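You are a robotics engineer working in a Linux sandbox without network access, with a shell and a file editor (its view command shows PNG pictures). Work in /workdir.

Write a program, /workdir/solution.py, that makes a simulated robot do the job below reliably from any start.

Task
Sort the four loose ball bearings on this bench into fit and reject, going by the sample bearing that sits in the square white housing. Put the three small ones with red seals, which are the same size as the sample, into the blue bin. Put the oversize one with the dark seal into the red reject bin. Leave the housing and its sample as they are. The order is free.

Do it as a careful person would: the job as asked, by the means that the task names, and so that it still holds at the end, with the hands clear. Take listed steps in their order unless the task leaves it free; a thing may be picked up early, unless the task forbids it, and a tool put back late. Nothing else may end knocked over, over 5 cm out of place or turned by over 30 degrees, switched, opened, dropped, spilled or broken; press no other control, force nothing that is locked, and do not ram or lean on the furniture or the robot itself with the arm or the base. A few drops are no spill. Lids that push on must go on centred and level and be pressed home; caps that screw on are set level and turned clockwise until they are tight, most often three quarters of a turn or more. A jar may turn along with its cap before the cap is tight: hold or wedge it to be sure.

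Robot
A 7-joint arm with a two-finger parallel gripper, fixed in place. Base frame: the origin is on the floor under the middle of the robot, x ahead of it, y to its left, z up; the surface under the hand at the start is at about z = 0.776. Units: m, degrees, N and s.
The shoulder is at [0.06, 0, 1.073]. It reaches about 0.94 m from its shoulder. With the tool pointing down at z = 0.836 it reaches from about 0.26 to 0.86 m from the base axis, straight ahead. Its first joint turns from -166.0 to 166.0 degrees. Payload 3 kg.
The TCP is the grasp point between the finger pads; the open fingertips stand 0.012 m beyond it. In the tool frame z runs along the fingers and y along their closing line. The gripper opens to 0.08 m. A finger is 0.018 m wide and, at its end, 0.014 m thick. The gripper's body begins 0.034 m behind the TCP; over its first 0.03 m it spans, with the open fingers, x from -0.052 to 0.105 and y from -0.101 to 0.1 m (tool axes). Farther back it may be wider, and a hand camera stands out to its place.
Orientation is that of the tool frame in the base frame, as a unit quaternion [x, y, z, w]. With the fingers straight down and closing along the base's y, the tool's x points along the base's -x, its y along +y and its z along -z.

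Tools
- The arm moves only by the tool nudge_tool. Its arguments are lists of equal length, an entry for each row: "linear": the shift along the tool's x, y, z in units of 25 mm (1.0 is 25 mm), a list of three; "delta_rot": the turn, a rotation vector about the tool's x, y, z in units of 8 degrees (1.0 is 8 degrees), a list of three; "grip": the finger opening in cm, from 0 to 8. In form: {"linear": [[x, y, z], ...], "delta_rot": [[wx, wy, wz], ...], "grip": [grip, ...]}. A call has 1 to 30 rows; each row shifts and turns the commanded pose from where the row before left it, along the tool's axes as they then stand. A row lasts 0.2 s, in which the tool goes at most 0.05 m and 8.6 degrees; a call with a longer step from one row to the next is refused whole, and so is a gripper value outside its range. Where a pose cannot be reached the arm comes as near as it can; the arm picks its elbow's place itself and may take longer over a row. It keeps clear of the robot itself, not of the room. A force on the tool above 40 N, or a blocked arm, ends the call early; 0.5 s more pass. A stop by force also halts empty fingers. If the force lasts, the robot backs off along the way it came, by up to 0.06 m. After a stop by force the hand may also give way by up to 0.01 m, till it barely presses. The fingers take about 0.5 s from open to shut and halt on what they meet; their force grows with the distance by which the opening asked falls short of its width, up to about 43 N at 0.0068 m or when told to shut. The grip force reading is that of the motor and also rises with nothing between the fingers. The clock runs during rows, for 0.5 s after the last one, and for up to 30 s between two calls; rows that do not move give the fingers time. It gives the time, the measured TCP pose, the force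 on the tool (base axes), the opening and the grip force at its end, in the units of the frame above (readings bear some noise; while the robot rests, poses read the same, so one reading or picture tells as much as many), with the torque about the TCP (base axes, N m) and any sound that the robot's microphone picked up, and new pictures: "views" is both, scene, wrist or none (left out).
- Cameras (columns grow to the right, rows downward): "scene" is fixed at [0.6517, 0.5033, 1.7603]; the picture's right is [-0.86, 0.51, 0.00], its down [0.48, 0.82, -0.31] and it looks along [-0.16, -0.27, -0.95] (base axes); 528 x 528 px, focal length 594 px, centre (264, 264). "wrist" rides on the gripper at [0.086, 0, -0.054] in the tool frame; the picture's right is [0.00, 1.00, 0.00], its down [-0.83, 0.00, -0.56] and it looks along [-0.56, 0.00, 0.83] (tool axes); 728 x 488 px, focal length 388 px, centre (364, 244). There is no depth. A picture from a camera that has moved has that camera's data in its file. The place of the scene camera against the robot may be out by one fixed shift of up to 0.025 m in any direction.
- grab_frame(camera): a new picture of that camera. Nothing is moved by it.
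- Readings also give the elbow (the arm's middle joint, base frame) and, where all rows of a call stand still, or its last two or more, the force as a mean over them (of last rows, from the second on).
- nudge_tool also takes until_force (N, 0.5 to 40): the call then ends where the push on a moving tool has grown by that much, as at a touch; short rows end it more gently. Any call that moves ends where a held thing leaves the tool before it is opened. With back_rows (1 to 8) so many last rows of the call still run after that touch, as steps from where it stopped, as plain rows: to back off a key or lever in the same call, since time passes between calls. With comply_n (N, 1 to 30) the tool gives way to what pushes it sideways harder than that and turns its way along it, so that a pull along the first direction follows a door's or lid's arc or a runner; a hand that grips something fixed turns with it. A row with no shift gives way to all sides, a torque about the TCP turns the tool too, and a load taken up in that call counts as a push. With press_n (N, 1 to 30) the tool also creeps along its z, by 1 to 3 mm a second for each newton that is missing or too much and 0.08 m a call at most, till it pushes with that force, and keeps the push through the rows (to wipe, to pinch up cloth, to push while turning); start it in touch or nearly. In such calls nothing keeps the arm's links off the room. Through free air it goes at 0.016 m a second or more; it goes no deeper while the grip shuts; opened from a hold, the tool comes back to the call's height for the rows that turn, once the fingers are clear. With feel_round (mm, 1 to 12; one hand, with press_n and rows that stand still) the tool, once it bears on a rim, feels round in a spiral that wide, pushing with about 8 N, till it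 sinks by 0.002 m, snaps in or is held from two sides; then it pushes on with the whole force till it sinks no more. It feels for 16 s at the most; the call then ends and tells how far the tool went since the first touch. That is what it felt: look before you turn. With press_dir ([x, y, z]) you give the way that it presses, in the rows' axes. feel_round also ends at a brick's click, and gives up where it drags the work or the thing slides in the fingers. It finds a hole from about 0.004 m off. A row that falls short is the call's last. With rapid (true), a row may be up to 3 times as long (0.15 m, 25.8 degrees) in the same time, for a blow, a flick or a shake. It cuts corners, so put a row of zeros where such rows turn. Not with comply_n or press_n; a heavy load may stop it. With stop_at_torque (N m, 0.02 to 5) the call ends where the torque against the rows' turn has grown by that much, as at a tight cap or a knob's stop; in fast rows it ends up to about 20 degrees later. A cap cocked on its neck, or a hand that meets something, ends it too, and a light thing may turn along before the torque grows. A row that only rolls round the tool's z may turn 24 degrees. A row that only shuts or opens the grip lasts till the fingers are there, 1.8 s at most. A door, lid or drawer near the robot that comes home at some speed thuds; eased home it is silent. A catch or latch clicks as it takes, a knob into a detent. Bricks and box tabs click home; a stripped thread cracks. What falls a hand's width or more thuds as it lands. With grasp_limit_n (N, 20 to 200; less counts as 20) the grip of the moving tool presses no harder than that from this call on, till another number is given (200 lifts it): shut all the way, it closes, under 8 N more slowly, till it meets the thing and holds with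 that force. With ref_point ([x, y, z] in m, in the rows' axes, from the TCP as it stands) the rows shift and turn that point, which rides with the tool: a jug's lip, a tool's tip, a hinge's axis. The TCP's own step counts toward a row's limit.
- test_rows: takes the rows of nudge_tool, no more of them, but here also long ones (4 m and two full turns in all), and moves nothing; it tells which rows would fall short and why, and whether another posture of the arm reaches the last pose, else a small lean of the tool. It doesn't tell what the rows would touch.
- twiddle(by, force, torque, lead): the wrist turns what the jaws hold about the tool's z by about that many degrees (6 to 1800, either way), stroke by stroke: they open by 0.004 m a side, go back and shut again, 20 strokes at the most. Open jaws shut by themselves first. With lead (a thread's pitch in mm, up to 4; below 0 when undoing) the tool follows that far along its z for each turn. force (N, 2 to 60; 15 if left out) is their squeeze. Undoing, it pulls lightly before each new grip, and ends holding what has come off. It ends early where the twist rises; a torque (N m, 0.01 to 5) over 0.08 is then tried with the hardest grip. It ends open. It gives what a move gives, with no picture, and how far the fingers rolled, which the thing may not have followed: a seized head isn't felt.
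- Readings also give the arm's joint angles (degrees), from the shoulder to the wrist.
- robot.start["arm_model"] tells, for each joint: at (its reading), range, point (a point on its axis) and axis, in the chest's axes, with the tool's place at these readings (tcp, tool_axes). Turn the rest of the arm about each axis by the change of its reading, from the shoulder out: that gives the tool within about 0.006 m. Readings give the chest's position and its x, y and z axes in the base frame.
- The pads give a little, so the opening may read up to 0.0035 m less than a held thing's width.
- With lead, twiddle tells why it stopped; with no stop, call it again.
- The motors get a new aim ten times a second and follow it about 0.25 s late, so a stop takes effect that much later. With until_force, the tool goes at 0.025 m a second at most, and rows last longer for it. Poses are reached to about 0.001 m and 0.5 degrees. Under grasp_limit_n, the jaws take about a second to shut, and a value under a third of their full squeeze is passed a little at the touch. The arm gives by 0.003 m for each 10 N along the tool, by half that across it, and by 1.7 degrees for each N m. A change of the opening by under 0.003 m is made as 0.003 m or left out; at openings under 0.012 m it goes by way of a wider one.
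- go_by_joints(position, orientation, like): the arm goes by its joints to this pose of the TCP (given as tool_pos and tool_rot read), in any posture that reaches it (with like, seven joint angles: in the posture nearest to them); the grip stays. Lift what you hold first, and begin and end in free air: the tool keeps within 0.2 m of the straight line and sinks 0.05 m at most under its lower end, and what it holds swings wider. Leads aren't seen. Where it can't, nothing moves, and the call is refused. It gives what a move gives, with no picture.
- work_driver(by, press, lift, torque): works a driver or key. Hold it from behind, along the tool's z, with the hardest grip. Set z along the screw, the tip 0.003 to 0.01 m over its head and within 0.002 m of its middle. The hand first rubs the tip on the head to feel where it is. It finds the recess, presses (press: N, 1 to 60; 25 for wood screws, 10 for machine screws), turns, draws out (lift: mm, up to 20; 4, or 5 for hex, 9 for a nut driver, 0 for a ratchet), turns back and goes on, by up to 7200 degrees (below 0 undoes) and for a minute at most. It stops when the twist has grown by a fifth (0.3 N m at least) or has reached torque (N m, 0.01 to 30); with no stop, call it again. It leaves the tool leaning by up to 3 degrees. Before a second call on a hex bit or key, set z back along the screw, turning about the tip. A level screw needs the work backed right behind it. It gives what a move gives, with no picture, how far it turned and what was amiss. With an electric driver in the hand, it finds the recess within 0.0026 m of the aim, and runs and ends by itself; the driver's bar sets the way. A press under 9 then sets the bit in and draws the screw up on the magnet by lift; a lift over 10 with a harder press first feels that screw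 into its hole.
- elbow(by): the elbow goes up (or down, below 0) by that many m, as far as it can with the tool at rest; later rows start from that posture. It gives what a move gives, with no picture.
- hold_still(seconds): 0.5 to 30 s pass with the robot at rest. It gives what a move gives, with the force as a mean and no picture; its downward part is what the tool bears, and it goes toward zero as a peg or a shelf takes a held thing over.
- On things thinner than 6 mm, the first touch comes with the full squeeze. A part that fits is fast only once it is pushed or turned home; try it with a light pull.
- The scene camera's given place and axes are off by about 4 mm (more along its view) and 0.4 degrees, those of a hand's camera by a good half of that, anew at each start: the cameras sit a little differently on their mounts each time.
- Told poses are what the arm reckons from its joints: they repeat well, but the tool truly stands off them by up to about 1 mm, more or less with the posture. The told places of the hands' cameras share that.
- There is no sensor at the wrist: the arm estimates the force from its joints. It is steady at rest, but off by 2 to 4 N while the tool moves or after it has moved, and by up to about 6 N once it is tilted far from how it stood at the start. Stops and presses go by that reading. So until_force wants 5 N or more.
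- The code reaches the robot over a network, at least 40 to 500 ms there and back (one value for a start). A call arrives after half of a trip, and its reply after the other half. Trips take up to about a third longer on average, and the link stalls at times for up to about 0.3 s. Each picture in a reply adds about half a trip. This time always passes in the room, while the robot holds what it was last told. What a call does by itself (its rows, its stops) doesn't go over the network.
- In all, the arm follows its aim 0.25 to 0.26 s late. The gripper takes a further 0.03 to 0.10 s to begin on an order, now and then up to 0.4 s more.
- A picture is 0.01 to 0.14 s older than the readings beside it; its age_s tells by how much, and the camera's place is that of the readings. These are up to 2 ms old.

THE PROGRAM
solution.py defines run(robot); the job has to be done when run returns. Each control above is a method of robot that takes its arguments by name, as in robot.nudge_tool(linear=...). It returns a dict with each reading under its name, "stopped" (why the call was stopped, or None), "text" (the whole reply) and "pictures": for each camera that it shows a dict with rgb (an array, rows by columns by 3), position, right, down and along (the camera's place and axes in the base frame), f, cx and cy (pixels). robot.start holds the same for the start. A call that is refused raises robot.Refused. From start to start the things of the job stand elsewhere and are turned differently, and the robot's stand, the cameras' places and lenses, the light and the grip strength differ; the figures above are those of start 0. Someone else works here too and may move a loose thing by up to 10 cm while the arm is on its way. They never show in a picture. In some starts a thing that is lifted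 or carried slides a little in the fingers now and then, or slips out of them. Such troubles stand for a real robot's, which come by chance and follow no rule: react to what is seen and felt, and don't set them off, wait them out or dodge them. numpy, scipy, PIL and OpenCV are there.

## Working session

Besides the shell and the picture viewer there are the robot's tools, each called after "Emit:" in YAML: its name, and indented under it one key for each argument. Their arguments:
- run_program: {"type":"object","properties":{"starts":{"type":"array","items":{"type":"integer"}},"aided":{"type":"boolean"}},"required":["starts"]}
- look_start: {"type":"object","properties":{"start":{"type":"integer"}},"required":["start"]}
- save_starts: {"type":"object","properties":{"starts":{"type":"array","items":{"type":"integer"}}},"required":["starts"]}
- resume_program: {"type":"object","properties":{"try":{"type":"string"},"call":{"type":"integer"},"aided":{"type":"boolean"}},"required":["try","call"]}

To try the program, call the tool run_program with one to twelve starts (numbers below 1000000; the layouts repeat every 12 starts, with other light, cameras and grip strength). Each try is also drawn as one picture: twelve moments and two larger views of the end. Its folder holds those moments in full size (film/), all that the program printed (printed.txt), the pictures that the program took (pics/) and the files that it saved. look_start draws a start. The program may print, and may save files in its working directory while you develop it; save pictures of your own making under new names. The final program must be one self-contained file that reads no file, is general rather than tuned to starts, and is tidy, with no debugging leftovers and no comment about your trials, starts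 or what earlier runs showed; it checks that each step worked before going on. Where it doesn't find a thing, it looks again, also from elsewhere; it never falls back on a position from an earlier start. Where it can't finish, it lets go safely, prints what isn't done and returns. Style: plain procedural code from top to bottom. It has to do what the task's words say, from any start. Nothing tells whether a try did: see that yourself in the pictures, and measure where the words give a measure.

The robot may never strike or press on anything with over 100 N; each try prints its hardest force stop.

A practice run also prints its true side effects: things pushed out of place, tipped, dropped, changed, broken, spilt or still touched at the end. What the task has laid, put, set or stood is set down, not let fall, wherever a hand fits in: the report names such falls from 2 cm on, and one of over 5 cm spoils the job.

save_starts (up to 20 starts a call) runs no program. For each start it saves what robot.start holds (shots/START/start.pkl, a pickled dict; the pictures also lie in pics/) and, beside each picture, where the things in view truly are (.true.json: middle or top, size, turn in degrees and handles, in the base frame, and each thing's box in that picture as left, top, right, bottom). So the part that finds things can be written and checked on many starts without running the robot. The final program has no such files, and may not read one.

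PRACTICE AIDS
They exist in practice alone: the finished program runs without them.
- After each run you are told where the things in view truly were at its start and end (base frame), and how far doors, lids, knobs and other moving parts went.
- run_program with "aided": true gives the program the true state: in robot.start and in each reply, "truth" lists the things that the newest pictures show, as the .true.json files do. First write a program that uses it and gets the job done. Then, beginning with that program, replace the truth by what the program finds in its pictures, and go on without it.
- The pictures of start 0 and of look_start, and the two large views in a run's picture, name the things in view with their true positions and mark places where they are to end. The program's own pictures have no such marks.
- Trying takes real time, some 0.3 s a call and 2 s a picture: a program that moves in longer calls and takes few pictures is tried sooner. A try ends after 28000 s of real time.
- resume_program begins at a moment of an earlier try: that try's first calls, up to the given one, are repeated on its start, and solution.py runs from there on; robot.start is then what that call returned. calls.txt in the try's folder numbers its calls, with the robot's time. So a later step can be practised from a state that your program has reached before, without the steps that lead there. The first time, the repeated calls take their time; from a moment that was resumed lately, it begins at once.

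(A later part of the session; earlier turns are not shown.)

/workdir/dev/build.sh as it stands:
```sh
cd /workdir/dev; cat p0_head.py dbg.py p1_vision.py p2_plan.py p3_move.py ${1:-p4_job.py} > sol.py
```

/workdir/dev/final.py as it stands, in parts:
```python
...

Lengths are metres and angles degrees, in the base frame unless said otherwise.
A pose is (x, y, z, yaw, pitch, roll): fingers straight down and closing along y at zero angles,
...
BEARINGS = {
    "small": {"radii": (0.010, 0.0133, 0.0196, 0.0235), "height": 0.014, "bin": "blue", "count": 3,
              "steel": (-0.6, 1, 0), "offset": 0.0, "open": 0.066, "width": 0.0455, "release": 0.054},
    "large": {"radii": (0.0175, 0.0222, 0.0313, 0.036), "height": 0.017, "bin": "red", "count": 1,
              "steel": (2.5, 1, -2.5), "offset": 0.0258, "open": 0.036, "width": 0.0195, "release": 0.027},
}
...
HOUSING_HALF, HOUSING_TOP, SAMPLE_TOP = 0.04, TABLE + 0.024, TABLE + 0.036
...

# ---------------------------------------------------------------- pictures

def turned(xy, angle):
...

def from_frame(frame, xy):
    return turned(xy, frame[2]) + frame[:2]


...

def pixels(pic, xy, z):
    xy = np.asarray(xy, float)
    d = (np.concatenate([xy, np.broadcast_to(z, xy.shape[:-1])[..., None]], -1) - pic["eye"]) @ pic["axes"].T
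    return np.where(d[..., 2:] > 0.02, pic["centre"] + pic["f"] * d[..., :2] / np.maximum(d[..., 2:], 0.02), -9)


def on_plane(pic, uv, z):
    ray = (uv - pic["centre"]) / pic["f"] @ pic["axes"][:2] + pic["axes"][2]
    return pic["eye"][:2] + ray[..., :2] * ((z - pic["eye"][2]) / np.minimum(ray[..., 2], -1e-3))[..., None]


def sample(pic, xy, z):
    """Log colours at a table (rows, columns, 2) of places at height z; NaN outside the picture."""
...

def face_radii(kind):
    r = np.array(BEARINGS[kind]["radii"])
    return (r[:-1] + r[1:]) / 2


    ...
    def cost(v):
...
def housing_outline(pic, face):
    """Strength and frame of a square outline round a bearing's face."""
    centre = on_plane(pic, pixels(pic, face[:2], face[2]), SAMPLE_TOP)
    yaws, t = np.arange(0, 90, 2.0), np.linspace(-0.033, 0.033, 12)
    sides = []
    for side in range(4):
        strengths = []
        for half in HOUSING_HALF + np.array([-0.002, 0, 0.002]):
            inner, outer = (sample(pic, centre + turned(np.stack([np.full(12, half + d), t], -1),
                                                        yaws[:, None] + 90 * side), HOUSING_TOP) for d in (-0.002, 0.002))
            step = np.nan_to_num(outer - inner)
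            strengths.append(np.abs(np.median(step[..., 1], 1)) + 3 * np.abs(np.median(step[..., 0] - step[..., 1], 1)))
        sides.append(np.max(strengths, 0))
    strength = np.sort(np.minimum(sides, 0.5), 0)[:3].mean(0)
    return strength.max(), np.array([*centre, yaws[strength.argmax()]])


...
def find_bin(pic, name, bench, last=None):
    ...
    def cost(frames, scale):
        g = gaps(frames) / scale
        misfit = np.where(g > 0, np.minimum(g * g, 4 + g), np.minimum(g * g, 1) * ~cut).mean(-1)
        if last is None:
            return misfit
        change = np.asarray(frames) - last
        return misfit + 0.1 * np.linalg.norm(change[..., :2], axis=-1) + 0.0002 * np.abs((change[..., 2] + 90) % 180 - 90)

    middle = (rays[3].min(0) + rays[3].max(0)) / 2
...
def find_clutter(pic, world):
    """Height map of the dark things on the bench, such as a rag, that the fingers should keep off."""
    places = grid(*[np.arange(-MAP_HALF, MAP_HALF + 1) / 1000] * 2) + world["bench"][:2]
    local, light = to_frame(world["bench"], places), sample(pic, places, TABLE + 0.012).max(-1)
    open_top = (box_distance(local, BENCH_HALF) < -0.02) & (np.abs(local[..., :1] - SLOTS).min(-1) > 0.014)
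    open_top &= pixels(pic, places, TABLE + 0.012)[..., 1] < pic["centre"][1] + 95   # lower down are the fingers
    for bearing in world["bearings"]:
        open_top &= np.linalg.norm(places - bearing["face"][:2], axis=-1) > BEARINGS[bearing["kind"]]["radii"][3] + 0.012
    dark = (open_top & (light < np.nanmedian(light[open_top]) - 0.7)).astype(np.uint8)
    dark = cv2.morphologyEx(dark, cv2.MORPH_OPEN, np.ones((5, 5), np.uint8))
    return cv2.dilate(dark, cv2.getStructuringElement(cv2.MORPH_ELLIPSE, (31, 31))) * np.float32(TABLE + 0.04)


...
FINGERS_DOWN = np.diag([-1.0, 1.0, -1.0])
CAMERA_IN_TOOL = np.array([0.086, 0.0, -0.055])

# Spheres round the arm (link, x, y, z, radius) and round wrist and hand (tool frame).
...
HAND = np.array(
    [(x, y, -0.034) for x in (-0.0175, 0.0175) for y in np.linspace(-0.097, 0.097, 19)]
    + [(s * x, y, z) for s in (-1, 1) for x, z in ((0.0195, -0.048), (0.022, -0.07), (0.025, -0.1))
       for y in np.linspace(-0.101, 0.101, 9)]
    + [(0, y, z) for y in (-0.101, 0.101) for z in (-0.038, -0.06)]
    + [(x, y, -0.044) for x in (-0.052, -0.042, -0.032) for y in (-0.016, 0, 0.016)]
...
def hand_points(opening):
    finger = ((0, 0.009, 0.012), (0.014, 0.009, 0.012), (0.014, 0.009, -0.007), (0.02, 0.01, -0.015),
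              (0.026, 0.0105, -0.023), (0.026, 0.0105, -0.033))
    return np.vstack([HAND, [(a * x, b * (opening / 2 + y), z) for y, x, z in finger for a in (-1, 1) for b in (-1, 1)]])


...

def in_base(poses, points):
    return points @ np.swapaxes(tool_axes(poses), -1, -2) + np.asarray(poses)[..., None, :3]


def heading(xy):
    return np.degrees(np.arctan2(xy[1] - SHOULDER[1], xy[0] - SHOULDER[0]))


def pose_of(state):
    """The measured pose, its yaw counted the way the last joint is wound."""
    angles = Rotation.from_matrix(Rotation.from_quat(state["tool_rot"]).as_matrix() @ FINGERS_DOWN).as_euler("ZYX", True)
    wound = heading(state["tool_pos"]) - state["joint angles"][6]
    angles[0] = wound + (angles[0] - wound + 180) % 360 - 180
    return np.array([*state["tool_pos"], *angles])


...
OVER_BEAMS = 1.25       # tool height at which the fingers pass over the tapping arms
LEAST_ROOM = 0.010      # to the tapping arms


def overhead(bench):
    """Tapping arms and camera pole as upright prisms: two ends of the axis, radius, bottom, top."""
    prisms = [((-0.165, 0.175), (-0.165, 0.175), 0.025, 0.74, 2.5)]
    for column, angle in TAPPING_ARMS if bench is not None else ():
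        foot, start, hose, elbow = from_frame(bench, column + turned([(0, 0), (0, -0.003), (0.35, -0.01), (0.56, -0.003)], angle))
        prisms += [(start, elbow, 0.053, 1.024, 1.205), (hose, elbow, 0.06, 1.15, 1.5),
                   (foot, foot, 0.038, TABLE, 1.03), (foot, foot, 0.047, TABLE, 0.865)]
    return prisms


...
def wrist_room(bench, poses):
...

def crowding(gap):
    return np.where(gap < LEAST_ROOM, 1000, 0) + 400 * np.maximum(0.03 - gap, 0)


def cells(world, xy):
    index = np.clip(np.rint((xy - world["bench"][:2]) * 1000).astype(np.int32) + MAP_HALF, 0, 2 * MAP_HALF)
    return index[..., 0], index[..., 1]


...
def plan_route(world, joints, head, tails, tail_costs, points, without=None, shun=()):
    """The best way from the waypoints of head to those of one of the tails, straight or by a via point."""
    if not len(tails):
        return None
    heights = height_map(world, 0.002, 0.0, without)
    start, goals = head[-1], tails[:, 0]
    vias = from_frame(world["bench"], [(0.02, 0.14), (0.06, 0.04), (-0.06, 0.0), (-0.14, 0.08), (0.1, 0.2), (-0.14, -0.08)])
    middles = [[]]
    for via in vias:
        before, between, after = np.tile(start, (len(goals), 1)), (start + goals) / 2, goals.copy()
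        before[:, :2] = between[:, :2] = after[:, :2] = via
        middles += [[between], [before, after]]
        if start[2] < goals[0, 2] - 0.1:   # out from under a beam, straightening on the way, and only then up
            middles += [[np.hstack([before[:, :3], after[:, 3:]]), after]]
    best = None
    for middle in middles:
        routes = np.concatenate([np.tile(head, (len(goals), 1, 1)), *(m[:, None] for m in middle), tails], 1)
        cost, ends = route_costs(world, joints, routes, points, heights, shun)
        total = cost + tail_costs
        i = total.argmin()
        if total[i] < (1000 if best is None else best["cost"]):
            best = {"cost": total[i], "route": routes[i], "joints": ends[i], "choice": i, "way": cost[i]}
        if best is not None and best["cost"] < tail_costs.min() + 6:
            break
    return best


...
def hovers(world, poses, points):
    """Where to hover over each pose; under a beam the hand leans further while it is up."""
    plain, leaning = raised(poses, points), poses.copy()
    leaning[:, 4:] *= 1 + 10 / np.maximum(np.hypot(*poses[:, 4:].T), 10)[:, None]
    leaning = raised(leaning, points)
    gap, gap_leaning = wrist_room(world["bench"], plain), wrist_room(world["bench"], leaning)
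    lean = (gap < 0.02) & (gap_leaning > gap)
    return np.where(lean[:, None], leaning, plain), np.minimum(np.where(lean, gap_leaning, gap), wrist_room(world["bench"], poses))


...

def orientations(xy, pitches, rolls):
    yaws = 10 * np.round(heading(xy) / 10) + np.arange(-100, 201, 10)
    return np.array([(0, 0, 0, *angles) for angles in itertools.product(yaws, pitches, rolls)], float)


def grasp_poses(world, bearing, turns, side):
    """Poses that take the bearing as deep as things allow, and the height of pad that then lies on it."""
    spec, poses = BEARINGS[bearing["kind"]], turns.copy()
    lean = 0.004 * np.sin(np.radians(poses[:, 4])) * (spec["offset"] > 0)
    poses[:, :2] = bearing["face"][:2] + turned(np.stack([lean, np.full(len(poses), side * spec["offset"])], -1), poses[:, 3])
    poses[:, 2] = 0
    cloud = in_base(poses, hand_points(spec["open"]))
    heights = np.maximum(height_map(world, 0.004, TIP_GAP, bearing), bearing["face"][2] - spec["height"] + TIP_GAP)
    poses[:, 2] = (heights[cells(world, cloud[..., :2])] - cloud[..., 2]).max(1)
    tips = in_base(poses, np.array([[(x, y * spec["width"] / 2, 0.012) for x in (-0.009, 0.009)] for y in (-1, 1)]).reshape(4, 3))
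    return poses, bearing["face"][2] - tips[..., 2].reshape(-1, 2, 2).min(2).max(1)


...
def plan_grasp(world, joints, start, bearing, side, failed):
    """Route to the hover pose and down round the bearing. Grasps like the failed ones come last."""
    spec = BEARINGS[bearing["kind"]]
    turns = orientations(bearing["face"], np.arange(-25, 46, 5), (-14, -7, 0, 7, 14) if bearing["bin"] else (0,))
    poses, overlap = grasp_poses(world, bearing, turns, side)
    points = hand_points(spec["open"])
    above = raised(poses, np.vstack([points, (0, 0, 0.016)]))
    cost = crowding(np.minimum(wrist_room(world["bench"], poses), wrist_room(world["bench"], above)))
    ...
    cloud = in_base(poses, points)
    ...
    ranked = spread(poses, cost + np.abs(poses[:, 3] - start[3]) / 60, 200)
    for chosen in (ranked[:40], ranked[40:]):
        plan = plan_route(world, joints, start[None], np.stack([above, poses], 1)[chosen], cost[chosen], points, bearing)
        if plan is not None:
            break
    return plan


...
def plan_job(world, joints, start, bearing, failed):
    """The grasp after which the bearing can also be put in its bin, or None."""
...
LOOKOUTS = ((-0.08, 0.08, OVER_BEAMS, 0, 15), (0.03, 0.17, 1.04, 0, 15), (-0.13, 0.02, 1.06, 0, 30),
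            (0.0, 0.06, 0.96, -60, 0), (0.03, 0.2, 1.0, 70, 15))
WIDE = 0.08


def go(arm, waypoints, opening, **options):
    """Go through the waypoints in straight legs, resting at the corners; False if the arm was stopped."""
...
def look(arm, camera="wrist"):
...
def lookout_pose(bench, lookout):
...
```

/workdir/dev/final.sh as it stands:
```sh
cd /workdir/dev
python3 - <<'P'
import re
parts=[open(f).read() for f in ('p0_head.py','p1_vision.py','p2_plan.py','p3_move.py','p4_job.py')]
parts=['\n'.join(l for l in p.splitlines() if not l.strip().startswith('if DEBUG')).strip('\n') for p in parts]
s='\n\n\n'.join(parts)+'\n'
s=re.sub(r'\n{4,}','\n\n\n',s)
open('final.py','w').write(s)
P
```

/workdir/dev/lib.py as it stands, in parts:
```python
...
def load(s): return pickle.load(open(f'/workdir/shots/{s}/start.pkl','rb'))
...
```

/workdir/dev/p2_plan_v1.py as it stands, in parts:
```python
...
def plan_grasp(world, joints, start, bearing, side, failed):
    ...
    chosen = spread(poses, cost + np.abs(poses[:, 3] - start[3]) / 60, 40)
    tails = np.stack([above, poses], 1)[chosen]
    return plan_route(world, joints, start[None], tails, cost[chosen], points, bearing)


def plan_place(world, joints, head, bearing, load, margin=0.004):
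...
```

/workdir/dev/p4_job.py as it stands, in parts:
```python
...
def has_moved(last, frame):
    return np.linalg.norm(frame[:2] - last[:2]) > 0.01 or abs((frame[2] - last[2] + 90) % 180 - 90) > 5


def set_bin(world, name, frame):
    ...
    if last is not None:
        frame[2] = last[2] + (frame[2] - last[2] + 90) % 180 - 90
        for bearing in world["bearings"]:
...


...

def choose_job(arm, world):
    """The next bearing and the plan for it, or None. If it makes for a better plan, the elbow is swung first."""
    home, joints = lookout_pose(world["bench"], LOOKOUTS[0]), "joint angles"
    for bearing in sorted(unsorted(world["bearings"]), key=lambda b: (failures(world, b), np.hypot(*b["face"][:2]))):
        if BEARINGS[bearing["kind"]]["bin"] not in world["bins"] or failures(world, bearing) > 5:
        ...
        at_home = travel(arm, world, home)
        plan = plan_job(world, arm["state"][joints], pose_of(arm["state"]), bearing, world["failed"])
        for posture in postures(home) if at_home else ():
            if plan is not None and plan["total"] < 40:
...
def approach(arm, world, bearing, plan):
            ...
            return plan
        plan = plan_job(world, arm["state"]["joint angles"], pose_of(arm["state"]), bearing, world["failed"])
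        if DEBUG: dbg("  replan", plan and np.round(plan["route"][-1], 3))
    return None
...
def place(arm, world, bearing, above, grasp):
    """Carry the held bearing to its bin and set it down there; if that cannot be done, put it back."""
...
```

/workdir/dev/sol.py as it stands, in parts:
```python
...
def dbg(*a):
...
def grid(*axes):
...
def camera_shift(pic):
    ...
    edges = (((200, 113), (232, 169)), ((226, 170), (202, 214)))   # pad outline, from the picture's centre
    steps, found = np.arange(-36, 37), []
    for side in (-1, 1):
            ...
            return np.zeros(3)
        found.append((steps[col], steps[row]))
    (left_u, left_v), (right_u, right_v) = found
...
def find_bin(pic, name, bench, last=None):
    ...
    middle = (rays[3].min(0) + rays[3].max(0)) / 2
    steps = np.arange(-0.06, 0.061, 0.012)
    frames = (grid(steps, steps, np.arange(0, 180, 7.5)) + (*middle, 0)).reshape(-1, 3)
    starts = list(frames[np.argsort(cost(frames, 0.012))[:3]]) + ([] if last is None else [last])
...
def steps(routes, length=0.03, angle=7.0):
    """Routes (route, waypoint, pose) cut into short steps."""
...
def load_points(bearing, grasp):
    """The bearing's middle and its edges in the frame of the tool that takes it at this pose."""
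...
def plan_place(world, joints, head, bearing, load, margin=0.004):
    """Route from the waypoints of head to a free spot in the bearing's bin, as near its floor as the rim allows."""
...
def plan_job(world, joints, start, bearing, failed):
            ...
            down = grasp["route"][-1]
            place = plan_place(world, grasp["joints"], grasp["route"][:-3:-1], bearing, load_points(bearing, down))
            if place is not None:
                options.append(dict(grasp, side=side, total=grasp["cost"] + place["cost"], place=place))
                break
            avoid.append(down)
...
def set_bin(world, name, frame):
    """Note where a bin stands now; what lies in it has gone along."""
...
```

```bash
cd /workdir/dev; cp sol.py sol_before_tidy.py; python3 - <<'E'
def sub(f,pairs):
    s=open(f).read()
    for a,b in pairs:
        assert s.count(a)==1,(f,a,s.count(a))
        s=s.replace(a,b)
    open(f,'w').write(s)
sub('p1_vision.py',[
('''            inner, outer = (sample(pic, centre + turned(np.stack([np.full(12, half + d), t], -1),
                                                        yaws[:, None] + 90 * side), HOUSING_TOP) for d in (-0.002, 0.002))
''','''            lines = (np.stack([np.full(12, half + d), t], -1) for d in (-0.002, 0.002))
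            inner, outer = (sample(pic, centre + turned(line, yaws[:, None] + 90 * side), HOUSING_TOP) for line in lines)
'''.replace("for line in lines)\n","\n                            for line in lines)\n").replace("HOUSING_TOP) \n","HOUSING_TOP)\n")),
('''        return misfit + 0.1 * np.linalg.norm(change[..., :2], axis=-1) + 0.0002 * np.abs((change[..., 2] + 90) % 180 - 90)
''','''        return misfit + 0.1 * np.linalg.norm(change[..., :2], axis=-1) + 0.0002 * np.abs(least_turn(change[..., 2]))
'''),
('''def from_frame(frame, xy):
''','''def least_turn(angle):
    """The smallest turn that leaves a rectangle lying as this one does."""
    return (angle + 90) % 180 - 90


def from_frame(frame, xy):
    """Base coordinates of places given in a frame (x, y, yaw)."""
'''),
('''        open_top &= np.linalg.norm(places - bearing["face"][:2], axis=-1) > BEARINGS[bearing["kind"]]["radii"][3] + 0.012
''','''        radius = BEARINGS[bearing["kind"]]["radii"][3]
        open_top &= np.linalg.norm(places - bearing["face"][:2], axis=-1) > radius + 0.012
'''),
('''def pixels(pic, xy, z):
''','''def pixels(pic, xy, z):
    """Where places at height z show in the picture."""
'''),
('''def on_plane(pic, uv, z):
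''','''def on_plane(pic, uv, z):
    """The places at height z that these pixels show."""
'''),
('''def face_radii(kind):
''','''def face_radii(kind):
    """Middle radii of the inner ring, the seal and the outer ring."""
'''),
('# ---------------------------------------------------------------- pictures','# ---------------------------------------------------------------- geometry and pictures'),
])
sub('p2_plan.py',[
('''    finger = ((0, 0.009, 0.012), (0.014, 0.009, 0.012), (0.014, 0.009, -0.007), (0.02, 0.01, -0.015),
              (0.026, 0.0105, -0.023), (0.026, 0.0105, -0.033))
    return np.vstack([HAND, [(a * x, b * (opening / 2 + y), z) for y, x, z in finger for a in (-1, 1) for b in (-1, 1)]])
''','''    """Points on the hand and on its fingers at this opening, in the tool frame."""
    finger = ((0, 0.009, 0.012), (0.014, 0.009, 0.012), (0.014, 0.009, -0.007), (0.02, 0.01, -0.015),
              (0.026, 0.0105, -0.023), (0.026, 0.0105, -0.033))
    fingers = [(a * x, b * (opening / 2 + y), z) for y, x, z in finger for a in (-1, 1) for b in (-1, 1)]
    return np.vstack([HAND, fingers])
'''),
('''    angles = Rotation.from_matrix(Rotation.from_quat(state["tool_rot"]).as_matrix() @ FINGERS_DOWN).as_euler("ZYX", True)
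''','''    axes = Rotation.from_quat(state["tool_rot"]).as_matrix()
    angles = Rotation.from_matrix(axes @ FINGERS_DOWN).as_euler("ZYX", degrees=True)
'''),
('''        foot, start, hose, elbow = from_frame(bench, column + turned([(0, 0), (0, -0.003), (0.35, -0.01), (0.56, -0.003)], angle))
''','''        along_beam = turned([(0, 0), (0, -0.003), (0.35, -0.01), (0.56, -0.003)], angle)
        foot, start, hose, elbow = from_frame(bench, column + along_beam)
'''),
('''    vias = from_frame(world["bench"], [(0.02, 0.14), (0.06, 0.04), (-0.06, 0.0), (-0.14, 0.08), (0.1, 0.2), (-0.14, -0.08)])
    middles = [[]]
    for via in vias:
''','''    middles = [[]]
    for via in from_frame(world["bench"], VIAS):
'''),
('''LEAST_ROOM = 0.010      # to the tapping arms
''','''LEAST_ROOM = 0.010      # to the tapping arms
# Places between the tapping arms, in the bench's frame, by which a route may go.
VIAS = ((0.02, 0.14), (0.06, 0.04), (-0.06, 0.0), (-0.14, 0.08), (0.1, 0.2), (-0.14, -0.08))
'''),
('''    return np.where(lean[:, None], leaning, plain), np.minimum(np.where(lean, gap_leaning, gap), wrist_room(world["bench"], poses))
''','''    least_gap = np.minimum(np.where(lean, gap_leaning, gap), wrist_room(world["bench"], poses))
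    return np.where(lean[:, None], leaning, plain), least_gap
'''),
('''    poses[:, :2] = bearing["face"][:2] + turned(np.stack([lean, np.full(len(poses), side * spec["offset"])], -1), poses[:, 3])
''','''    offset = np.stack([lean, np.full(len(poses), side * spec["offset"])], -1)
    poses[:, :2] = bearing["face"][:2] + turned(offset, poses[:, 3])
'''),
('''    tips = in_base(poses, np.array([[(x, y * spec["width"] / 2, 0.012) for x in (-0.009, 0.009)] for y in (-1, 1)]).reshape(4, 3))
''','''    tips = in_base(poses, np.array([(x, y * spec["width"] / 2, 0.012) for y in (-1, 1) for x in (-0.009, 0.009)]))
'''),
('''    for chosen in (ranked[:40], ranked[40:]):
        plan = plan_route(world, joints, start[None], np.stack([above, poses], 1)[chosen], cost[chosen], points, bearing)
''','''    tails = np.stack([above, poses], 1)
    for chosen in (ranked[:40], ranked[40:]):
        plan = plan_route(world, joints, start[None], tails[chosen], cost[chosen], points, bearing)
'''),
('''CAMERA_IN_TOOL = np.array([0.086, 0.0, -0.055])
''',''),
('''def crowding(gap):
''','''def crowding(gap):
    """Cost of passing the things overhead with this gap; 1000 or more rules it out."""
'''),
('''def cells(world, xy):
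''','''def cells(world, xy):
    """Row and column of places in a height map."""
'''),
('''def orientations(xy, pitches, rolls):
''','''def orientations(xy, pitches, rolls):
    """Poses at the origin with these leans and every yaw that the wrist can take at a place."""
'''),
('''def heading(xy):
''','''def heading(xy):
    """Direction of a place as seen from the shoulder."""
'''),
('''def in_base(poses, points):
''','''def in_base(poses, points):
    """Where points of the tool frame lie at each pose."""
'''),
])
sub('p3_move.py',[('WIDE = 0.08\n','WIDE = 0.08   # finger opening of the empty hand\n')])
sub('p4_job.py',[
('abs((frame[2] - last[2] + 90) % 180 - 90) > 5','abs(least_turn(frame[2] - last[2])) > 5'),
('frame[2] = last[2] + (frame[2] - last[2] + 90) % 180 - 90','frame[2] = last[2] + least_turn(frame[2] - last[2])'),
('''    home, joints = lookout_pose(world["bench"], LOOKOUTS[0]), "joint angles"
''','''    home = lookout_pose(world["bench"], LOOKOUTS[0])
'''),
('''        plan = plan_job(world, arm["state"][joints], pose_of(arm["state"]), bearing, world["failed"])
        for posture''','''        plan = plan_from_here(arm, world, bearing)
        for posture'''),
('''                plan = plan_job(world, arm["state"][joints], pose_of(arm["state"]), bearing, world["failed"])
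''','''                plan = plan_from_here(arm, world, bearing)
'''),
('''        plan = plan_job(world, arm["state"]["joint angles"], pose_of(arm["state"]), bearing, world["failed"])
''','''        plan = plan_from_here(arm, world, bearing)
'''),
('''def choose_job(arm, world):
''','''def plan_from_here(arm, world, bearing):
    return plan_job(world, arm["state"]["joint angles"], pose_of(arm["state"]), bearing, world["failed"])


def choose_job(arm, world):
'''),
])
s=open('p4_job.py').read().replace('arm["state"][joints]','arm["state"]["joint angles"]');open('p4_job.py','w').write(s)
sub('p0_head.py',[('''Lengths are metres''','''Each round looks the bench over with the wrist camera, plans a grasp and a way to the bin that keep clear
of the tapping arms overhead, measures the bearing from close by, takes it and sets it down on the bin's floor.
A bearing that was moved or has slipped shows up in the next round's look.

Lengths are metres''')])
E
sh build.sh; sh final.sh; awk 'length>120' final.py; python3 - <<'E'
import ast,re
src=open('/workdir/dev/final.py').read();t=ast.parse(src)
loads=[n.id for n in ast.walk(t) if isinstance(n,ast.Name) and isinstance(n.ctx,ast.Load)]
for n in t.body:
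    names=[]
    if isinstance(n,ast.FunctionDef): names=[n.name]
    if isinstance(n,ast.Assign): names=[x.id for tg in n.targets for x in ast.walk(tg) if isinstance(x,ast.Name)]
    if isinstance(n,(ast.Import,ast.ImportFrom)): names=[a.asname or a.name for a in n.names]
    for x in names:
        if x not in loads: print('unused global',x)
import builtins
glob={x.id for n in t.body if isinstance(n,ast.Assign) for tg in n.targets for x in ast.walk(tg) if isinstance(x,ast.Name)}|{n.name for n in t.body if isinstance(n,ast.FunctionDef)}|{a.asname or a.name for n in t.body if isinstance(n,(ast.Import,ast.ImportFrom)) for a in n.names}
for f in t.body:
    if isinstance(f,ast.FunctionDef):
        st={n.id for n in ast.walk(f) if isinstance(n,ast.Name) and isinstance(n.ctx,ast.Store)}|{n.arg for n in ast.walk(f) if isinstance(n,ast.arg)}|{n.name for n in ast.walk(f) if isinstance(n,(ast.FunctionDef,ast.ExceptHandler)) and n is not f}
        ld={n.id for n in ast.walk(f) if isinstance(n,ast.Name) and isinstance(n.ctx,ast.Load)}
        if st-ld-{'_'}: print(f.name,'unused',st-ld-{'_'})
        u=ld-st-glob-set(dir(builtins))
        if u: print(f.name,'UNDEFINED',u)
        if st&glob: print(f.name,'shadows',st&glob)
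E
sed -n '/^# -* moving and looking/,$p' final.py
```

```text
unused global run
camera_shift shadows {'steps'}
find_bin shadows {'steps'}
plan_job shadows {'place'}
swing_elbow unused {None}
# ---------------------------------------------------------------- moving and looking

# Places to look from, in the bench's frame: x, y, z, yaw, pitch.
LOOKOUTS = ((-0.08, 0.08, OVER_BEAMS, 0, 15), (0.03, 0.17, 1.04, 0, 15), (-0.13, 0.02, 1.06, 0, 30),
            (0.0, 0.06, 0.96, -60, 0), (0.03, 0.2, 1.0, 70, 15))
WIDE = 0.08   # finger opening of the empty hand


def go(arm, waypoints, opening, **options):
    """Go through the waypoints in straight legs, resting at the corners; False if the arm was stopped."""
    path = pose_of(arm["state"])[None]
    for waypoint in waypoints:
        path = np.vstack([path, steps(np.array([[path[-1], waypoint]]))[0], waypoint])
    axes = tool_axes(path)
    linear = np.einsum("nij,ni->nj", axes[:-1], np.diff(path[:, :3], axis=0))[:-1] / 0.025
    turns = Rotation.from_matrix(np.swapaxes(axes[:-1], 1, 2) @ axes[1:]).as_rotvec(degrees=True)[:-1] / 8
    for i in range(0, len(linear), 30):
        rows = linear[i:i + 30]
        arm["state"] = arm["robot"].nudge_tool(linear=rows.tolist(), delta_rot=turns[i:i + 30].tolist(),
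                                               grip=[100 * opening] * len(rows), **options)
        if arm["state"]["stopped"]:
            return False
    return True


def set_grip(arm, opening):
    arm["state"] = arm["robot"].nudge_tool(linear=[[0, 0, 0]], delta_rot=[[0, 0, 0]], grip=[100 * opening])


def look(arm, camera="wrist"):
    pic = arm["robot"].grab_frame(camera=camera)["pictures"][camera]
    return prepared(pic, arm["shift"] * (camera == "wrist"))


def lookout_pose(bench, lookout):
    x, y, z, yaw, pitch = lookout
    return np.array([*from_frame(bench, (x, y)), z, bench[2] + yaw, pitch, 0])


def travel(arm, world, pose):
    """Take the empty hand to a pose in free air; False if it did not get there."""
    here = pose_of(arm["state"])
    if np.all(np.abs(here - pose) < (0.004, 0.004, 0.004, 1, 1, 1)):
        return True
    clear = raised(here, hand_points(arm["state"]["grip_width"]))
    if clear[2] > here[2] + 0.01:
        go(arm, [clear], arm["state"]["grip_width"], until_force=10)
    plan = plan_route(world, arm["state"]["joint angles"], pose_of(arm["state"])[None], pose[None, None], np.zeros(1),
                      hand_points(WIDE))
    return plan is not None and go(arm, plan["route"][1:], WIDE)


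def postures(pose):
    """Joint angles for a pose high over the bench, with the elbow swung more and more to either side."""
    for swing in (0, 30, -30, 60, -60):
        guess = (heading(pose) + swing, -10, -swing, 110, 0, 85, heading(pose) - pose[3])
        yield follow(guess, np.tile(pose, (1, 8, 1)))[0][0, -1]


def swing_elbow(arm, posture):
    """Change to the posture nearest to these joint angles, with the tool where it is; False if there is none."""
    try:
        arm["state"] = arm["robot"].go_by_joints(position=arm["state"]["tool_pos"], like=posture.tolist(),
                                                 orientation=arm["state"]["tool_rot"])
    except arm["robot"].Refused:
        return False
    return True


def let_go(arm, z):
    """Lower the load straight down to this tool height or till it bears on something, let it go and rise."""
    above = pose_of(arm["state"])
    down, opening = above.copy(), arm["state"]["grip_width"] + 0.008
    down[2] = z
    go(arm, [down], 0, until_force=6)
    set_grip(arm, opening)
    go(arm, [above], opening)


# ---------------------------------------------------------------- finding the things

def first_look(arm, world):
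    """Rise over the tapping arms and find the bench; False if it is not found."""
    start = arm["state"]["pictures"]
    world["bench"] = find_bench([prepared(start["scene"]), prepared(start["wrist"], arm["shift"])])
    high = pose_of(arm["state"])
    high[2] = max(high[2], OVER_BEAMS)
    go(arm, [high], WIDE)
    for turn in (0, 40, -40):
        if world["bench"] is None:
            go(arm, [high + (0, 0, 0, turn, 0, 0)], WIDE)
            world["bench"] = find_bench([look(arm, "scene"), look(arm)])
    if world["bench"] is None:
        return False
    for _ in range(2):
        if travel(arm, world, lookout_pose(world["bench"], LOOKOUTS[0])):
            closer = find_bench([look(arm)])
            if closer is not None:
                change, world["bench"] = np.linalg.norm(closer[:2] - world["bench"][:2]), closer
                if change < 0.03:
                    break
    return True


def bin_at(world, xy):
    for name, frame in world["bins"].items():
        if box_distance(to_frame(frame, xy), BINS[name]["half"]) < 0:
            return name
    return None


def has_moved(last, frame):
    return np.linalg.norm(frame[:2] - last[:2]) > 0.01 or abs(least_turn(frame[2] - last[2])) > 5


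def set_bin(world, name, frame):
    """Note where a bin stands now; what lies in it has gone along."""
    last = world["bins"].get(name)
    if last is not None:
        frame[2] = last[2] + least_turn(frame[2] - last[2])
        for bearing in world["bearings"]:
            if bearing["bin"] == name:
                bearing["face"][:2] = from_frame(frame, to_frame(last, bearing["face"][:2]))
    world["bins"][name] = frame


def note_housing(pic, world, faces, least=0.3):
    """Of the small faces in a picture, the one with a square outline round it is the sample in its housing."""
    outlines = [housing_outline(pic, face) for face in faces if bin_at(world, face[:2]) is None]
    strength, frame = max(outlines, key=lambda outline: outline[0], default=(0, None))
    if strength > least:
        world["housing"] = frame


def is_sample(pic, world, face):
    centre = on_plane(pic, pixels(pic, face[:2], face[2]), SAMPLE_TOP)
    return world["housing"] is not None and np.linalg.norm(centre - world["housing"][:2]) < 0.02


def bearings_in(pic, world):
    """The bearings that a picture shows on the bench and in the bins, without the sample."""
    found = []
    for kind, spec in BEARINGS.items():
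        for xy, _ in find_rings(pic, kind, TABLE + spec["height"], world["bench"], np.add(BENCH_HALF, 0.05)):
            name = bin_at(world, xy)
            z = (BIN_FLOOR if name else TABLE) + spec["height"]
            face = np.array([*on_plane(pic, pixels(pic, xy, TABLE + spec["height"]), z), z])
            if is_new(face, found):
                found.append({"kind": kind, "face": face, "bin": name})
    note_housing(pic, world, [b["face"] for b in found if b["kind"] == "small"])
    return [b for b in found if not is_sample(pic, world, b["face"])]


def is_new(face, bearings):
    return all(np.linalg.norm(face[:2] - other["face"][:2]) > 0.022 for other in bearings)


def unsorted(bearings):
    return [b for b in bearings if b["bin"] != BEARINGS[b["kind"]]["bin"]]


def missing(bearings, kind):
    return BEARINGS[kind]["count"] - sum(b["kind"] == kind for b in bearings)


def survey(arm, world):
    """Look the bench over, from further places as long as something is missing."""
    seen, bins_seen = [], set()
    remembered = [b for b in world["bearings"] if b["bin"] == BEARINGS[b["kind"]]["bin"]]
    for lookout in LOOKOUTS:
        if not travel(arm, world, lookout_pose(world["bench"], lookout)):
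            continue
        pic = look(arm)
        for name in set(BINS) - bins_seen:
            frame = find_bin(pic, name, world["bench"])
            if frame is not None and rim_in_view(pic, name, frame) > 0.6:
                set_bin(world, name, frame)
                bins_seen.add(name)
        seen += [b for b in bearings_in(pic, world) if is_new(b["face"], seen)]
        for bearing in seen:
            bearing["bin"] = bin_at(world, bearing["face"][:2])
        known = list(seen)
        for bearing in remembered:
            if missing(known, bearing["kind"]) > 0 and is_new(bearing["face"], seen):
                known.append(bearing)
        world["bearings"] = known
        if world["clutter"] is None or lookout is LOOKOUTS[0]:
            world["clutter"] = find_clutter(pic, world)
        all_there = all(missing(known if unsorted(seen) else seen, kind) <= 0 for kind in BEARINGS)
        if all_there and bins_seen == set(BINS) and world["housing"] is not None:
            break


def close_look(arm, world, bearing):
    """Measure the bearing's face from just above it, also if it lies on something; False if it is not there."""
    pic, kind, face = look(arm), bearing["kind"], bearing["face"]
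    for lift in (0, 0.008, 0.016):
        for xy, _ in find_rings(pic, kind, face[2] + lift, np.array([*face[:2], 0]), (0.025, 0.025)):
            if np.linalg.norm(xy - face[:2]) > 0.015 + lift:
                continue
            free, contrast = fit_ring(pic, kind, xy, face[2] + lift, free_height=True)
            propped_up = free[2] > face[2] + 0.006 and contrast > RING_CONTRAST
            if lift and not propped_up:
                continue
            bearing["face"] = free if propped_up else np.array([*xy, face[2]])
            if propped_up and kind == "small" and world["housing"] is None:
                note_housing(pic, world, [free], least=0)
            return not is_sample(pic, world, bearing["face"])
    return False


# ---------------------------------------------------------------- the job

def holds(arm, kind):
    return abs(arm["state"]["grip_width"] - BEARINGS[kind]["width"]) < 0.005


def failures(world, bearing):
    """How many goes at the bearing have come to nothing where it now lies."""
    return sum(np.linalg.norm(pose[:2] - bearing["face"][:2]) < 0.04 for pose in world["failed"])


def plan_from_here(arm, world, bearing):
    return plan_job(world, arm["state"]["joint angles"], pose_of(arm["state"]), bearing, world["failed"])


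def choose_job(arm, world):
    """The next bearing and the plan for it, or None. If it makes for a better plan, the elbow is swung first."""
    home = lookout_pose(world["bench"], LOOKOUTS[0])
    for bearing in sorted(unsorted(world["bearings"]), key=lambda b: (failures(world, b), np.hypot(*b["face"][:2]))):
        if BEARINGS[bearing["kind"]]["bin"] not in world["bins"] or failures(world, bearing) > 5:
            continue
        at_home = travel(arm, world, home)
        plan = plan_from_here(arm, world, bearing)
        for posture in postures(home) if at_home else ():
            if plan is not None and plan["total"] < 40:
                break
            other = plan_job(world, posture, home, bearing, world["failed"])
            better = other is not None and (plan is None or other["total"] < plan["total"] - 8)
            if better and swing_elbow(arm, posture):
                plan = plan_from_here(arm, world, bearing)
        if plan is not None:
            return bearing, plan
    return None


def approach(arm, world, bearing, plan):
    """Hover over the bearing and measure it; gives the plan, made anew if the bearing lies off its place, or None."""
    for _ in range(2):
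        planned = bearing["face"].copy()
        if plan is None or not go(arm, plan["route"][1:-1], WIDE):
            return None
        if not close_look(arm, world, bearing):
            # A bearing that every survey shows here but that a wall hides from close by is taken as surveyed.
            return plan if failures(world, bearing) >= 2 and world["housing"] is not None else None
        if np.linalg.norm(bearing["face"] - planned) < 0.007:
            return plan
        plan = plan_from_here(arm, world, bearing)
    return None


def pick(arm, world, bearing, plan):
    """Go to the bearing and close on it; gives the poses above it and at it, or None with the hand free again."""
    spec, grasp = BEARINGS[bearing["kind"]], plan["route"][-1]
    plan = approach(arm, world, bearing, plan)
    if plan is not None:
        grasp = grasp_poses(world, bearing, plan["route"][-1:], plan["side"])[0][0]
        above = np.array([*grasp[:2], *plan["route"][-2][2:]])
        if go(arm, [above], spec["open"]):
            go(arm, [grasp], spec["open"], until_force=6)
        reached = pose_of(arm["state"])
        if reached[2] < grasp[2] + 0.004:
            set_grip(arm, 0)
            if holds(arm, bearing["kind"]):
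                return above, reached
            set_grip(arm, spec["open"])
        go(arm, [above], spec["open"])
    world["failed"].append(grasp)
    return None


def lower_and_release(arm, bearing, above, down, spare):
    """Lower the bearing and let it go, unless something stops it more than spare above its place."""
    release = BEARINGS[bearing["kind"]]["release"]
    if go(arm, [above], 0):
        go(arm, [down], 0, until_force=6)
    there = holds(arm, bearing["kind"]) and pose_of(arm["state"])[2] - down[2] < spare
    if there:
        set_grip(arm, release)
    go(arm, [above], release if there else 0)
    return there


def bin_below(arm, world, bearing, load):
    """Where the bearing's bin stands as seen past the fingers and their load, or None."""
    spec, pic = BEARINGS[bearing["kind"]], look(arm)
    blank(pic, in_base(pose_of(arm["state"]), np.vstack([load, hand_points(spec["width"])[len(HAND):]])))
    return find_bin(pic, spec["bin"], world["bench"], world["bins"][spec["bin"]])


def put_back(arm, world, bearing, load, above, grasp):
    """Set the held bearing down where it was taken."""
    points = np.vstack([hand_points(BEARINGS[bearing["kind"]]["release"]), load])
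    plan = plan_route(world, arm["state"]["joint angles"], pose_of(arm["state"])[None], above[None, None], np.zeros(1),
                      points, bearing)
    go(arm, [above] if plan is None else plan["route"][1:], 0)
    if holds(arm, bearing["kind"]):
        let_go(arm, grasp[2])
    world["failed"].append(grasp)


def place(arm, world, bearing, above, grasp):
    """Carry the held bearing to its bin and set it down there; if that cannot be done, put it back."""
    spec, load = BEARINGS[bearing["kind"]], load_points(bearing, grasp)
    name = spec["bin"]
    if not go(arm, [above], 0):
        go(arm, [above], 0)
    for margin in (0.004, 0.005, 0.008, 0.011):
        if not holds(arm, bearing["kind"]):
            return
        plan = plan_place(world, arm["state"]["joint angles"], pose_of(arm["state"])[None], bearing, load, margin)
        if plan is None:
            break
        if not go(arm, plan["route"][1:-1], 0):
            continue
        last, frame = world["bins"][name], bin_below(arm, world, bearing, load)
        if frame is None and not failures(world, bearing):
            break
        if frame is not None and has_moved(last, frame):
            set_bin(world, name, frame)
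            continue
        hover, down = plan["route"][-2:]
        if lower_and_release(arm, bearing, hover, down, max(0.035 - plan["fall"], 0.004)):
            bearing.update(bin=name, face=np.array([*in_base(down, load)[0, :2], BIN_FLOOR + spec["height"]]))
            return
    if holds(arm, bearing["kind"]):
        put_back(arm, world, bearing, load, above, grasp)


def sort_bearings(arm, world):
    """Move one bearing at a time, each after a fresh look, till that look shows none left that can be moved."""
    survey(arm, world)
    for _ in range(40):
        job = choose_job(arm, world)
        if job is None:
            break
        held = pick(arm, world, *job)
        if held is not None:
            place(arm, world, job[0], *held)
        survey(arm, world)
    travel(arm, world, lookout_pose(world["bench"], LOOKOUTS[0]))


def report(world):
    for kind, spec in BEARINGS.items():
        done = sum(b["kind"] == kind and b["bin"] == spec["bin"] for b in world["bearings"])
        print("Done:" if done == spec["count"] else "Not done:",
              f"{done} of {spec['count']} {kind} in the {spec['bin']} bin.")
        if spec["bin"] not in world["bins"]:
            print(f"The {spec['bin']} bin was not found.")
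        if missing(world["bearings"], kind) > 0:
            print(f"{missing(world['bearings'], kind)} {kind} not found.")


def run(robot):
    arm = {"robot": robot, "state": robot.start, "shift": camera_shift(robot.start["pictures"]["wrist"])}
    world = {"bench": None, "housing": None, "bins": {}, "bearings": [], "clutter": None, "failed": []}
    try:
        if first_look(arm, world):
            sort_bearings(arm, world)
        else:
            print("The bench was not found.")
    except robot.Refused as refusal:
        print("The robot refused a call:", refusal)
        if any(holds(arm, kind) for kind in BEARINGS):
            with contextlib.suppress(robot.Refused):
                let_go(arm, TABLE + 0.012)
    report(world)
```

```bash
cd /workdir/dev; python3 - <<'E'
def sub(f,pairs):
    s=open(f).read()
    for a,b in pairs:
        assert s.count(a)==1,(f,a,s.count(a))
        s=s.replace(a,b)
    open(f,'w').write(s)
sub('p1_vision.py',[('steps, found = np.arange(-36, 37), []','shifts, found = np.arange(-36, 37), []'),
('found.append((steps[col], steps[row]))','found.append((shifts[col], shifts[row]))'),
('    steps = np.arange(-0.06, 0.061, 0.012)\n    frames = (grid(steps, steps,','    shifts = np.arange(-0.06, 0.061, 0.012)\n    frames = (grid(shifts, shifts,')])
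sub('p2_plan.py',[('''            place = plan_place(world, grasp["joints"], grasp["route"][:-3:-1], bearing, load_points(bearing, down))
            if place is not None:
                options.append(dict(grasp, side=side, total=grasp["cost"] + place["cost"], place=place))
''','''            carry = plan_place(world, grasp["joints"], grasp["route"][:-3:-1], bearing, load_points(bearing, down))
            if carry is not None:
                options.append(dict(grasp, side=side, total=grasp["cost"] + carry["cost"]))
''')])
E
sh build.sh; sh final.sh; cat > fake.py <<'E'


# ---- development only: fake troubles
real_place, real_below, real_run, COUNT = place, bin_below, run, [0, 0]
def place(arm, world, bearing, above, grasp):
    COUNT[0] += 1
    name = BEARINGS[bearing["kind"]]["bin"]
    if COUNT[0] in (1, 4) or (bearing["kind"] == "large" and not COUNT[1]):
        COUNT[1] = bearing["kind"] == "large"
        d = {1: (-0.04, 0.045, 0), 4: (0.03, -0.05, 8)}.get(COUNT[0], (-0.05, 0.03, 0))
        set_bin(world, name, world["bins"][name] + d); dbg("FAKE bin shift", d)
    real_place(arm, world, bearing, above, grasp)
def bin_below(arm, world, bearing, load):
    return None if COUNT[0] == 2 else real_below(arm, world, bearing, load)
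def run(robot):
    if robot.start["tool_pos"][1] < 0:
        real_lower = lower_and_release
        def refuse(arm, *a):
            robot.nudge_tool(linear=[[9, 0, 0]], delta_rot=[[0, 0, 0]], grip=[0])
        globals()["lower_and_release"] = refuse
    real_run(robot)
E
cat sol.py fake.py > ../solution.py; python3 -c "
from lib import load
print([(s,round(load(s)['tool_pos'][1],2)) for s in (1,13,6,11,0)])"
```

```text
[(1, -0.32), (13, -0.41), (6, 0.36), (11, -0.03), (0, 0.21)]
```

Emit:
run_program:
  starts: [6,11,1]

```text
start 6: the program ran to its end; ended at 225 s after 78 calls; force stops 0; side effects: none; picture: runs/015_start6/film.png
truly, at the start (base frame, m): small ball bearing middle [0.528, 0.494, 0.783], turned 65.0 degrees; parts bin middle [0.385, 0.338, 0.81], turned -141.0 degrees; large ball bearing middle [0.552, 0.614, 0.784], turned 86.0 degrees; reject bin middle [0.544, 0.153, 0.806], turned 147.0 degrees; small ball bearing middle [0.431, 0.699, 0.783], turned 78.0 degrees; small ball bearing middle [0.428, 0.528, 0.783], turned -51.0 degrees; first housing bearing middle [0.262, 0.516, 0.805], slid to 0.0 (shut 0.0, open 0.012); bearing housing middle [0.262, 0.516, 0.788], turned 45.0 degrees; second bench rear tapping arm housing middle [0.189, 0.725, 1.095], turned to 0.0 degrees (shut -110.0, open 110.0)
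truly, at the end (base frame, m): small ball bearing middle [0.397, 0.298, 0.786], turned 114.0 degrees; parts bin middle [0.385, 0.338, 0.81], turned -141.0 degrees; large ball bearing middle [0.538, 0.137, 0.787], turned 79.0 degrees; reject bin middle [0.544, 0.153, 0.806], turned 147.0 degrees; small ball bearing middle [0.391, 0.377, 0.786], turned 137.0 degrees; small ball bearing middle [0.346, 0.338, 0.786], turned -21.0 degrees; second bench front tapping arm elbow middle [0.648, 0.516, 1.24], turned to -0.0 degrees (shut -77.0, open 223.0); second bench front tapping arm housing middle [0.637, 0.224, 1.095], turned to 0.0 degrees (shut -110.0, open 110.0); second bench front tapping arm gas spring rod middle [0.747, 0.486, 1.285], turned to -0.0 degrees (shut -80.0, open 80.0); second bench front tapping arm power switch middle [0.635, 0.069, 1.19], turned to 0.0 degrees (shut 0.0, open 90.0)
truly, parts that move: first housing bearing slides from 0 (shut) to 12 (open) mm: 0 at the start, 0 to 0 on the way, 0 at the end; second bench rear tapping arm housing turns from -110 (shut) to 110 (open) degrees: 0 at the start, 0 to 0 on the way, 0 at the end; second bench front tapping arm elbow turns from -77 (shut) to 223 (open) degrees: -0 at the start, -0 to -0 on the way, -0 at the end; second bench front tapping arm housing turns from -110 (shut) to 110 (open) degrees: 0 at the start, 0 to 0 on the way, 0 at the end; second bench front tapping arm gas spring rod turns from -80 (shut) to 80 (open) degrees: -0 at the start, -0 to -0 on the way, -0 at the end; second bench front tapping arm power switch turns from 0 (shut) to 90 (open) degrees: 0 at the start, 0 to 0 on the way, 0 at the end
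Done: 3 of 3 small in the blue bin.
Done: 1 of 1 large in the red bin.

start 11: the program ran to its end; ended at 129 s after 49 calls; force stops 0; side effects: none; picture: runs/015_start11/film.png
truly, at the start (base frame, m): small ball bearing middle [0.711, 0.05, 0.783], turned -32.0 degrees; parts bin middle [0.485, 0.075, 0.81], turned 106.0 degrees; large ball bearing middle [0.801, 0.074, 0.784], turned 91.0 degrees; reject bin middle [0.627, -0.198, 0.806], turned 177.0 degrees; small ball bearing middle [0.86, 0.23, 0.783], turned -52.0 degrees; small ball bearing middle [0.775, 0.19, 0.783], turned 44.0 degrees; second bench front tapping arm housing middle [0.659, -0.242, 1.095], turned to 0.0 degrees (shut -110.0, open 110.0); second bench front tapping arm power switch middle [0.548, -0.35, 1.19], turned to 0.0 degrees (shut 0.0, open 90.0); second bench rear tapping arm power switch middle [0.564, 0.349, 1.19], turned to 0.0 degrees (shut 0.0, open 90.0); first housing bearing middle [0.6, 0.23, 0.805], slid to 0.0 (shut 0.0, open 0.012); second bench front tapping arm elbow middle [0.873, -0.044, 1.24], turned to -0.0 degrees (shut -77.0, open 223.0); bearing housing middle [0.6, 0.23, 0.788], turned 0.0 degrees
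truly, at the end (base frame, m): small ball bearing middle [0.711, 0.052, 0.783], turned -32.0 degrees; parts bin middle [0.482, 0.073, 0.81], turned 106.0 degrees; large ball bearing middle [0.801, 0.074, 0.784], turned 91.0 degrees; reject bin middle [0.627, -0.198, 0.806], turned 177.0 degrees; small ball bearing middle [0.86, 0.23, 0.783], turned -52.0 degrees; small ball bearing middle [0.506, 0.096, 0.786], turned -23.0 degrees; first housing bearing middle [0.6, 0.23, 0.805], slid to 0.0 (shut 0.0, open 0.012); bearing housing middle [0.6, 0.23, 0.788], turned 0.0 degrees; gas spring middle [0.789, 0.33, 0.787], turned 2.0 degrees; shop rag middle [0.826, -0.123, 0.788], its own corners [[0.861, -0.055, 0.793], [0.903, -0.139, 0.777], [0.78, -0.153, 0.777], [0.75, -0.104, 0.777]], 36% lying open; second bench rear tapping arm power switch middle [0.564, 0.349, 1.19], turned to 0.0 degrees (shut 0.0, open 90.0); second bench front tapping arm housing middle [0.659, -0.242, 1.095], turned to 0.0 degrees (shut -110.0, open 110.0); second bench rear tapping arm housing middle [0.696, 0.429, 1.095], turned to 0.0 degrees (shut -110.0, open 110.0)
truly, parts that move: second bench front tapping arm housing turns from -110 (shut) to 110 (open) degrees: 0 at the start, 0 to 0 on the way, 0 at the end; second bench front tapping arm power switch turns from 0 (shut) to 90 (open) degrees: 0 at the start, 0 to 0 on the way, 0 at the end; second bench rear tapping arm power switch turns from 0 (shut) to 90 (open) degrees: 0 at the start, 0 to 0 on the way, 0 at the end; first housing bearing slides from 0 (shut) to 12 (open) mm: 0 at the start, 0 to 0 on the way, 0 at the end; second bench front tapping arm elbow turns from -77 (shut) to 223 (open) degrees: -0 at the start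, -0 to -0 on the way, -0 at the end; second bench rear tapping arm housing turns from -110 (shut) to 110 (open) degrees: 0 at the start, 0 to 0 on the way, 0 at the end
The robot refused a call: row 1 steps farther than a row can; nothing moved
Not done: 0 of 3 small in the blue bin.
Not done: 0 of 1 large in the red bin.

start 1: the program ran to its end; ended at 143 s after 46 calls; force stops 0; side effects: none; picture: runs/015_start1/film.png
truly, at the start (base frame, m): small ball bearing middle [0.382, -0.482, 0.783], turned -160.0 degrees; parts bin middle [0.296, -0.262, 0.81], turned 28.0 degrees; large ball bearing middle [0.585, -0.574, 0.784], turned -32.0 degrees; reject bin middle [0.067, -0.583, 0.806], turned 27.0 degrees; small ball bearing middle [0.702, -0.425, 0.783], turned 178.0 degrees; small ball bearing middle [0.486, -0.413, 0.783], turned -58.0 degrees; second bench rear tapping arm power switch middle [0.539, -0.116, 1.19], turned to 0.0 degrees (shut 0.0, open 90.0); second bench front tapping arm housing middle [0.189, -0.602, 1.095], turned to 0.0 degrees (shut -110.0, open 110.0); first housing bearing middle [0.481, -0.226, 0.805], slid to 0.0 (shut 0.0, open 0.012); second bench front tapping arm elbow middle [0.48, -0.613, 1.24], turned to -0.0 degrees (shut -77.0, open 223.0); bearing housing middle [0.481, -0.226, 0.788], turned -45.0 degrees; second bench rear tapping arm housing middle [0.69, -0.154, 1.095], turned to 0.0 degrees (shut -110.0, open 110.0); second bench front tapping arm power switch middle [0.034, -0.6, 1.19], turned to 0.0 degrees (shut 0.0, open 90.0)
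truly, at the end (base frame, m): small ball bearing middle [0.382, -0.482, 0.783], turned -160.0 degrees; parts bin middle [0.296, -0.262, 0.81], turned 28.0 degrees; large ball bearing middle [0.073, -0.607, 0.787], turned -18.0 degrees; reject bin middle [0.068, -0.583, 0.806], turned 27.0 degrees; small ball bearing middle [0.702, -0.425, 0.783], turned 178.0 degrees; small ball bearing middle [0.486, -0.411, 0.783], turned -55.0 degrees; second bench front tapping arm housing middle [0.189, -0.602, 1.095], turned to 0.0 degrees (shut -110.0, open 110.0); second bench front tapping arm power switch middle [0.034, -0.6, 1.19], turned to 0.0 degrees (shut 0.0, open 90.0); shop rag middle [0.391, -0.636, 0.788], its own corners [[0.464, -0.612, 0.793], [0.434, -0.702, 0.777], [0.338, -0.624, 0.777], [0.35, -0.568, 0.777]], 36% lying open
truly, parts that move: second bench rear tapping arm power switch turns from 0 (shut) to 90 (open) degrees: 0 at the start, 0 to 0 on the way, 0 at the end; second bench front tapping arm housing turns from -110 (shut) to 110 (open) degrees: 0 at the start, 0 to 0 on the way, 0 at the end; first housing bearing slides from 0 (shut) to 12 (open) mm: 0 at the start, 0 to 0 on the way, 0 at the end; second bench front tapping arm elbow turns from -77 (shut) to 223 (open) degrees: -0 at the start, -0 to -0 on the way, -0 at the end; second bench rear tapping arm housing turns from -110 (shut) to 110 (open) degrees: 0 at the start, 0 to 0 on the way, 0 at the end; second bench front tapping arm power switch turns from 0 (shut) to 90 (open) degrees: 0 at the start, 0 to 0 on the way, 0 at the end; second bench front tapping arm gas spring rod turns from -80 (shut) to 80 (open) degrees: -0 at the start, -0 to -0 on the way, -0 at the end
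The robot refused a call: row 1 steps farther than a row can; nothing moved
Not done: 0 of 3 small in the blue bin.
Not done: 0 of 1 large in the red bin.
```

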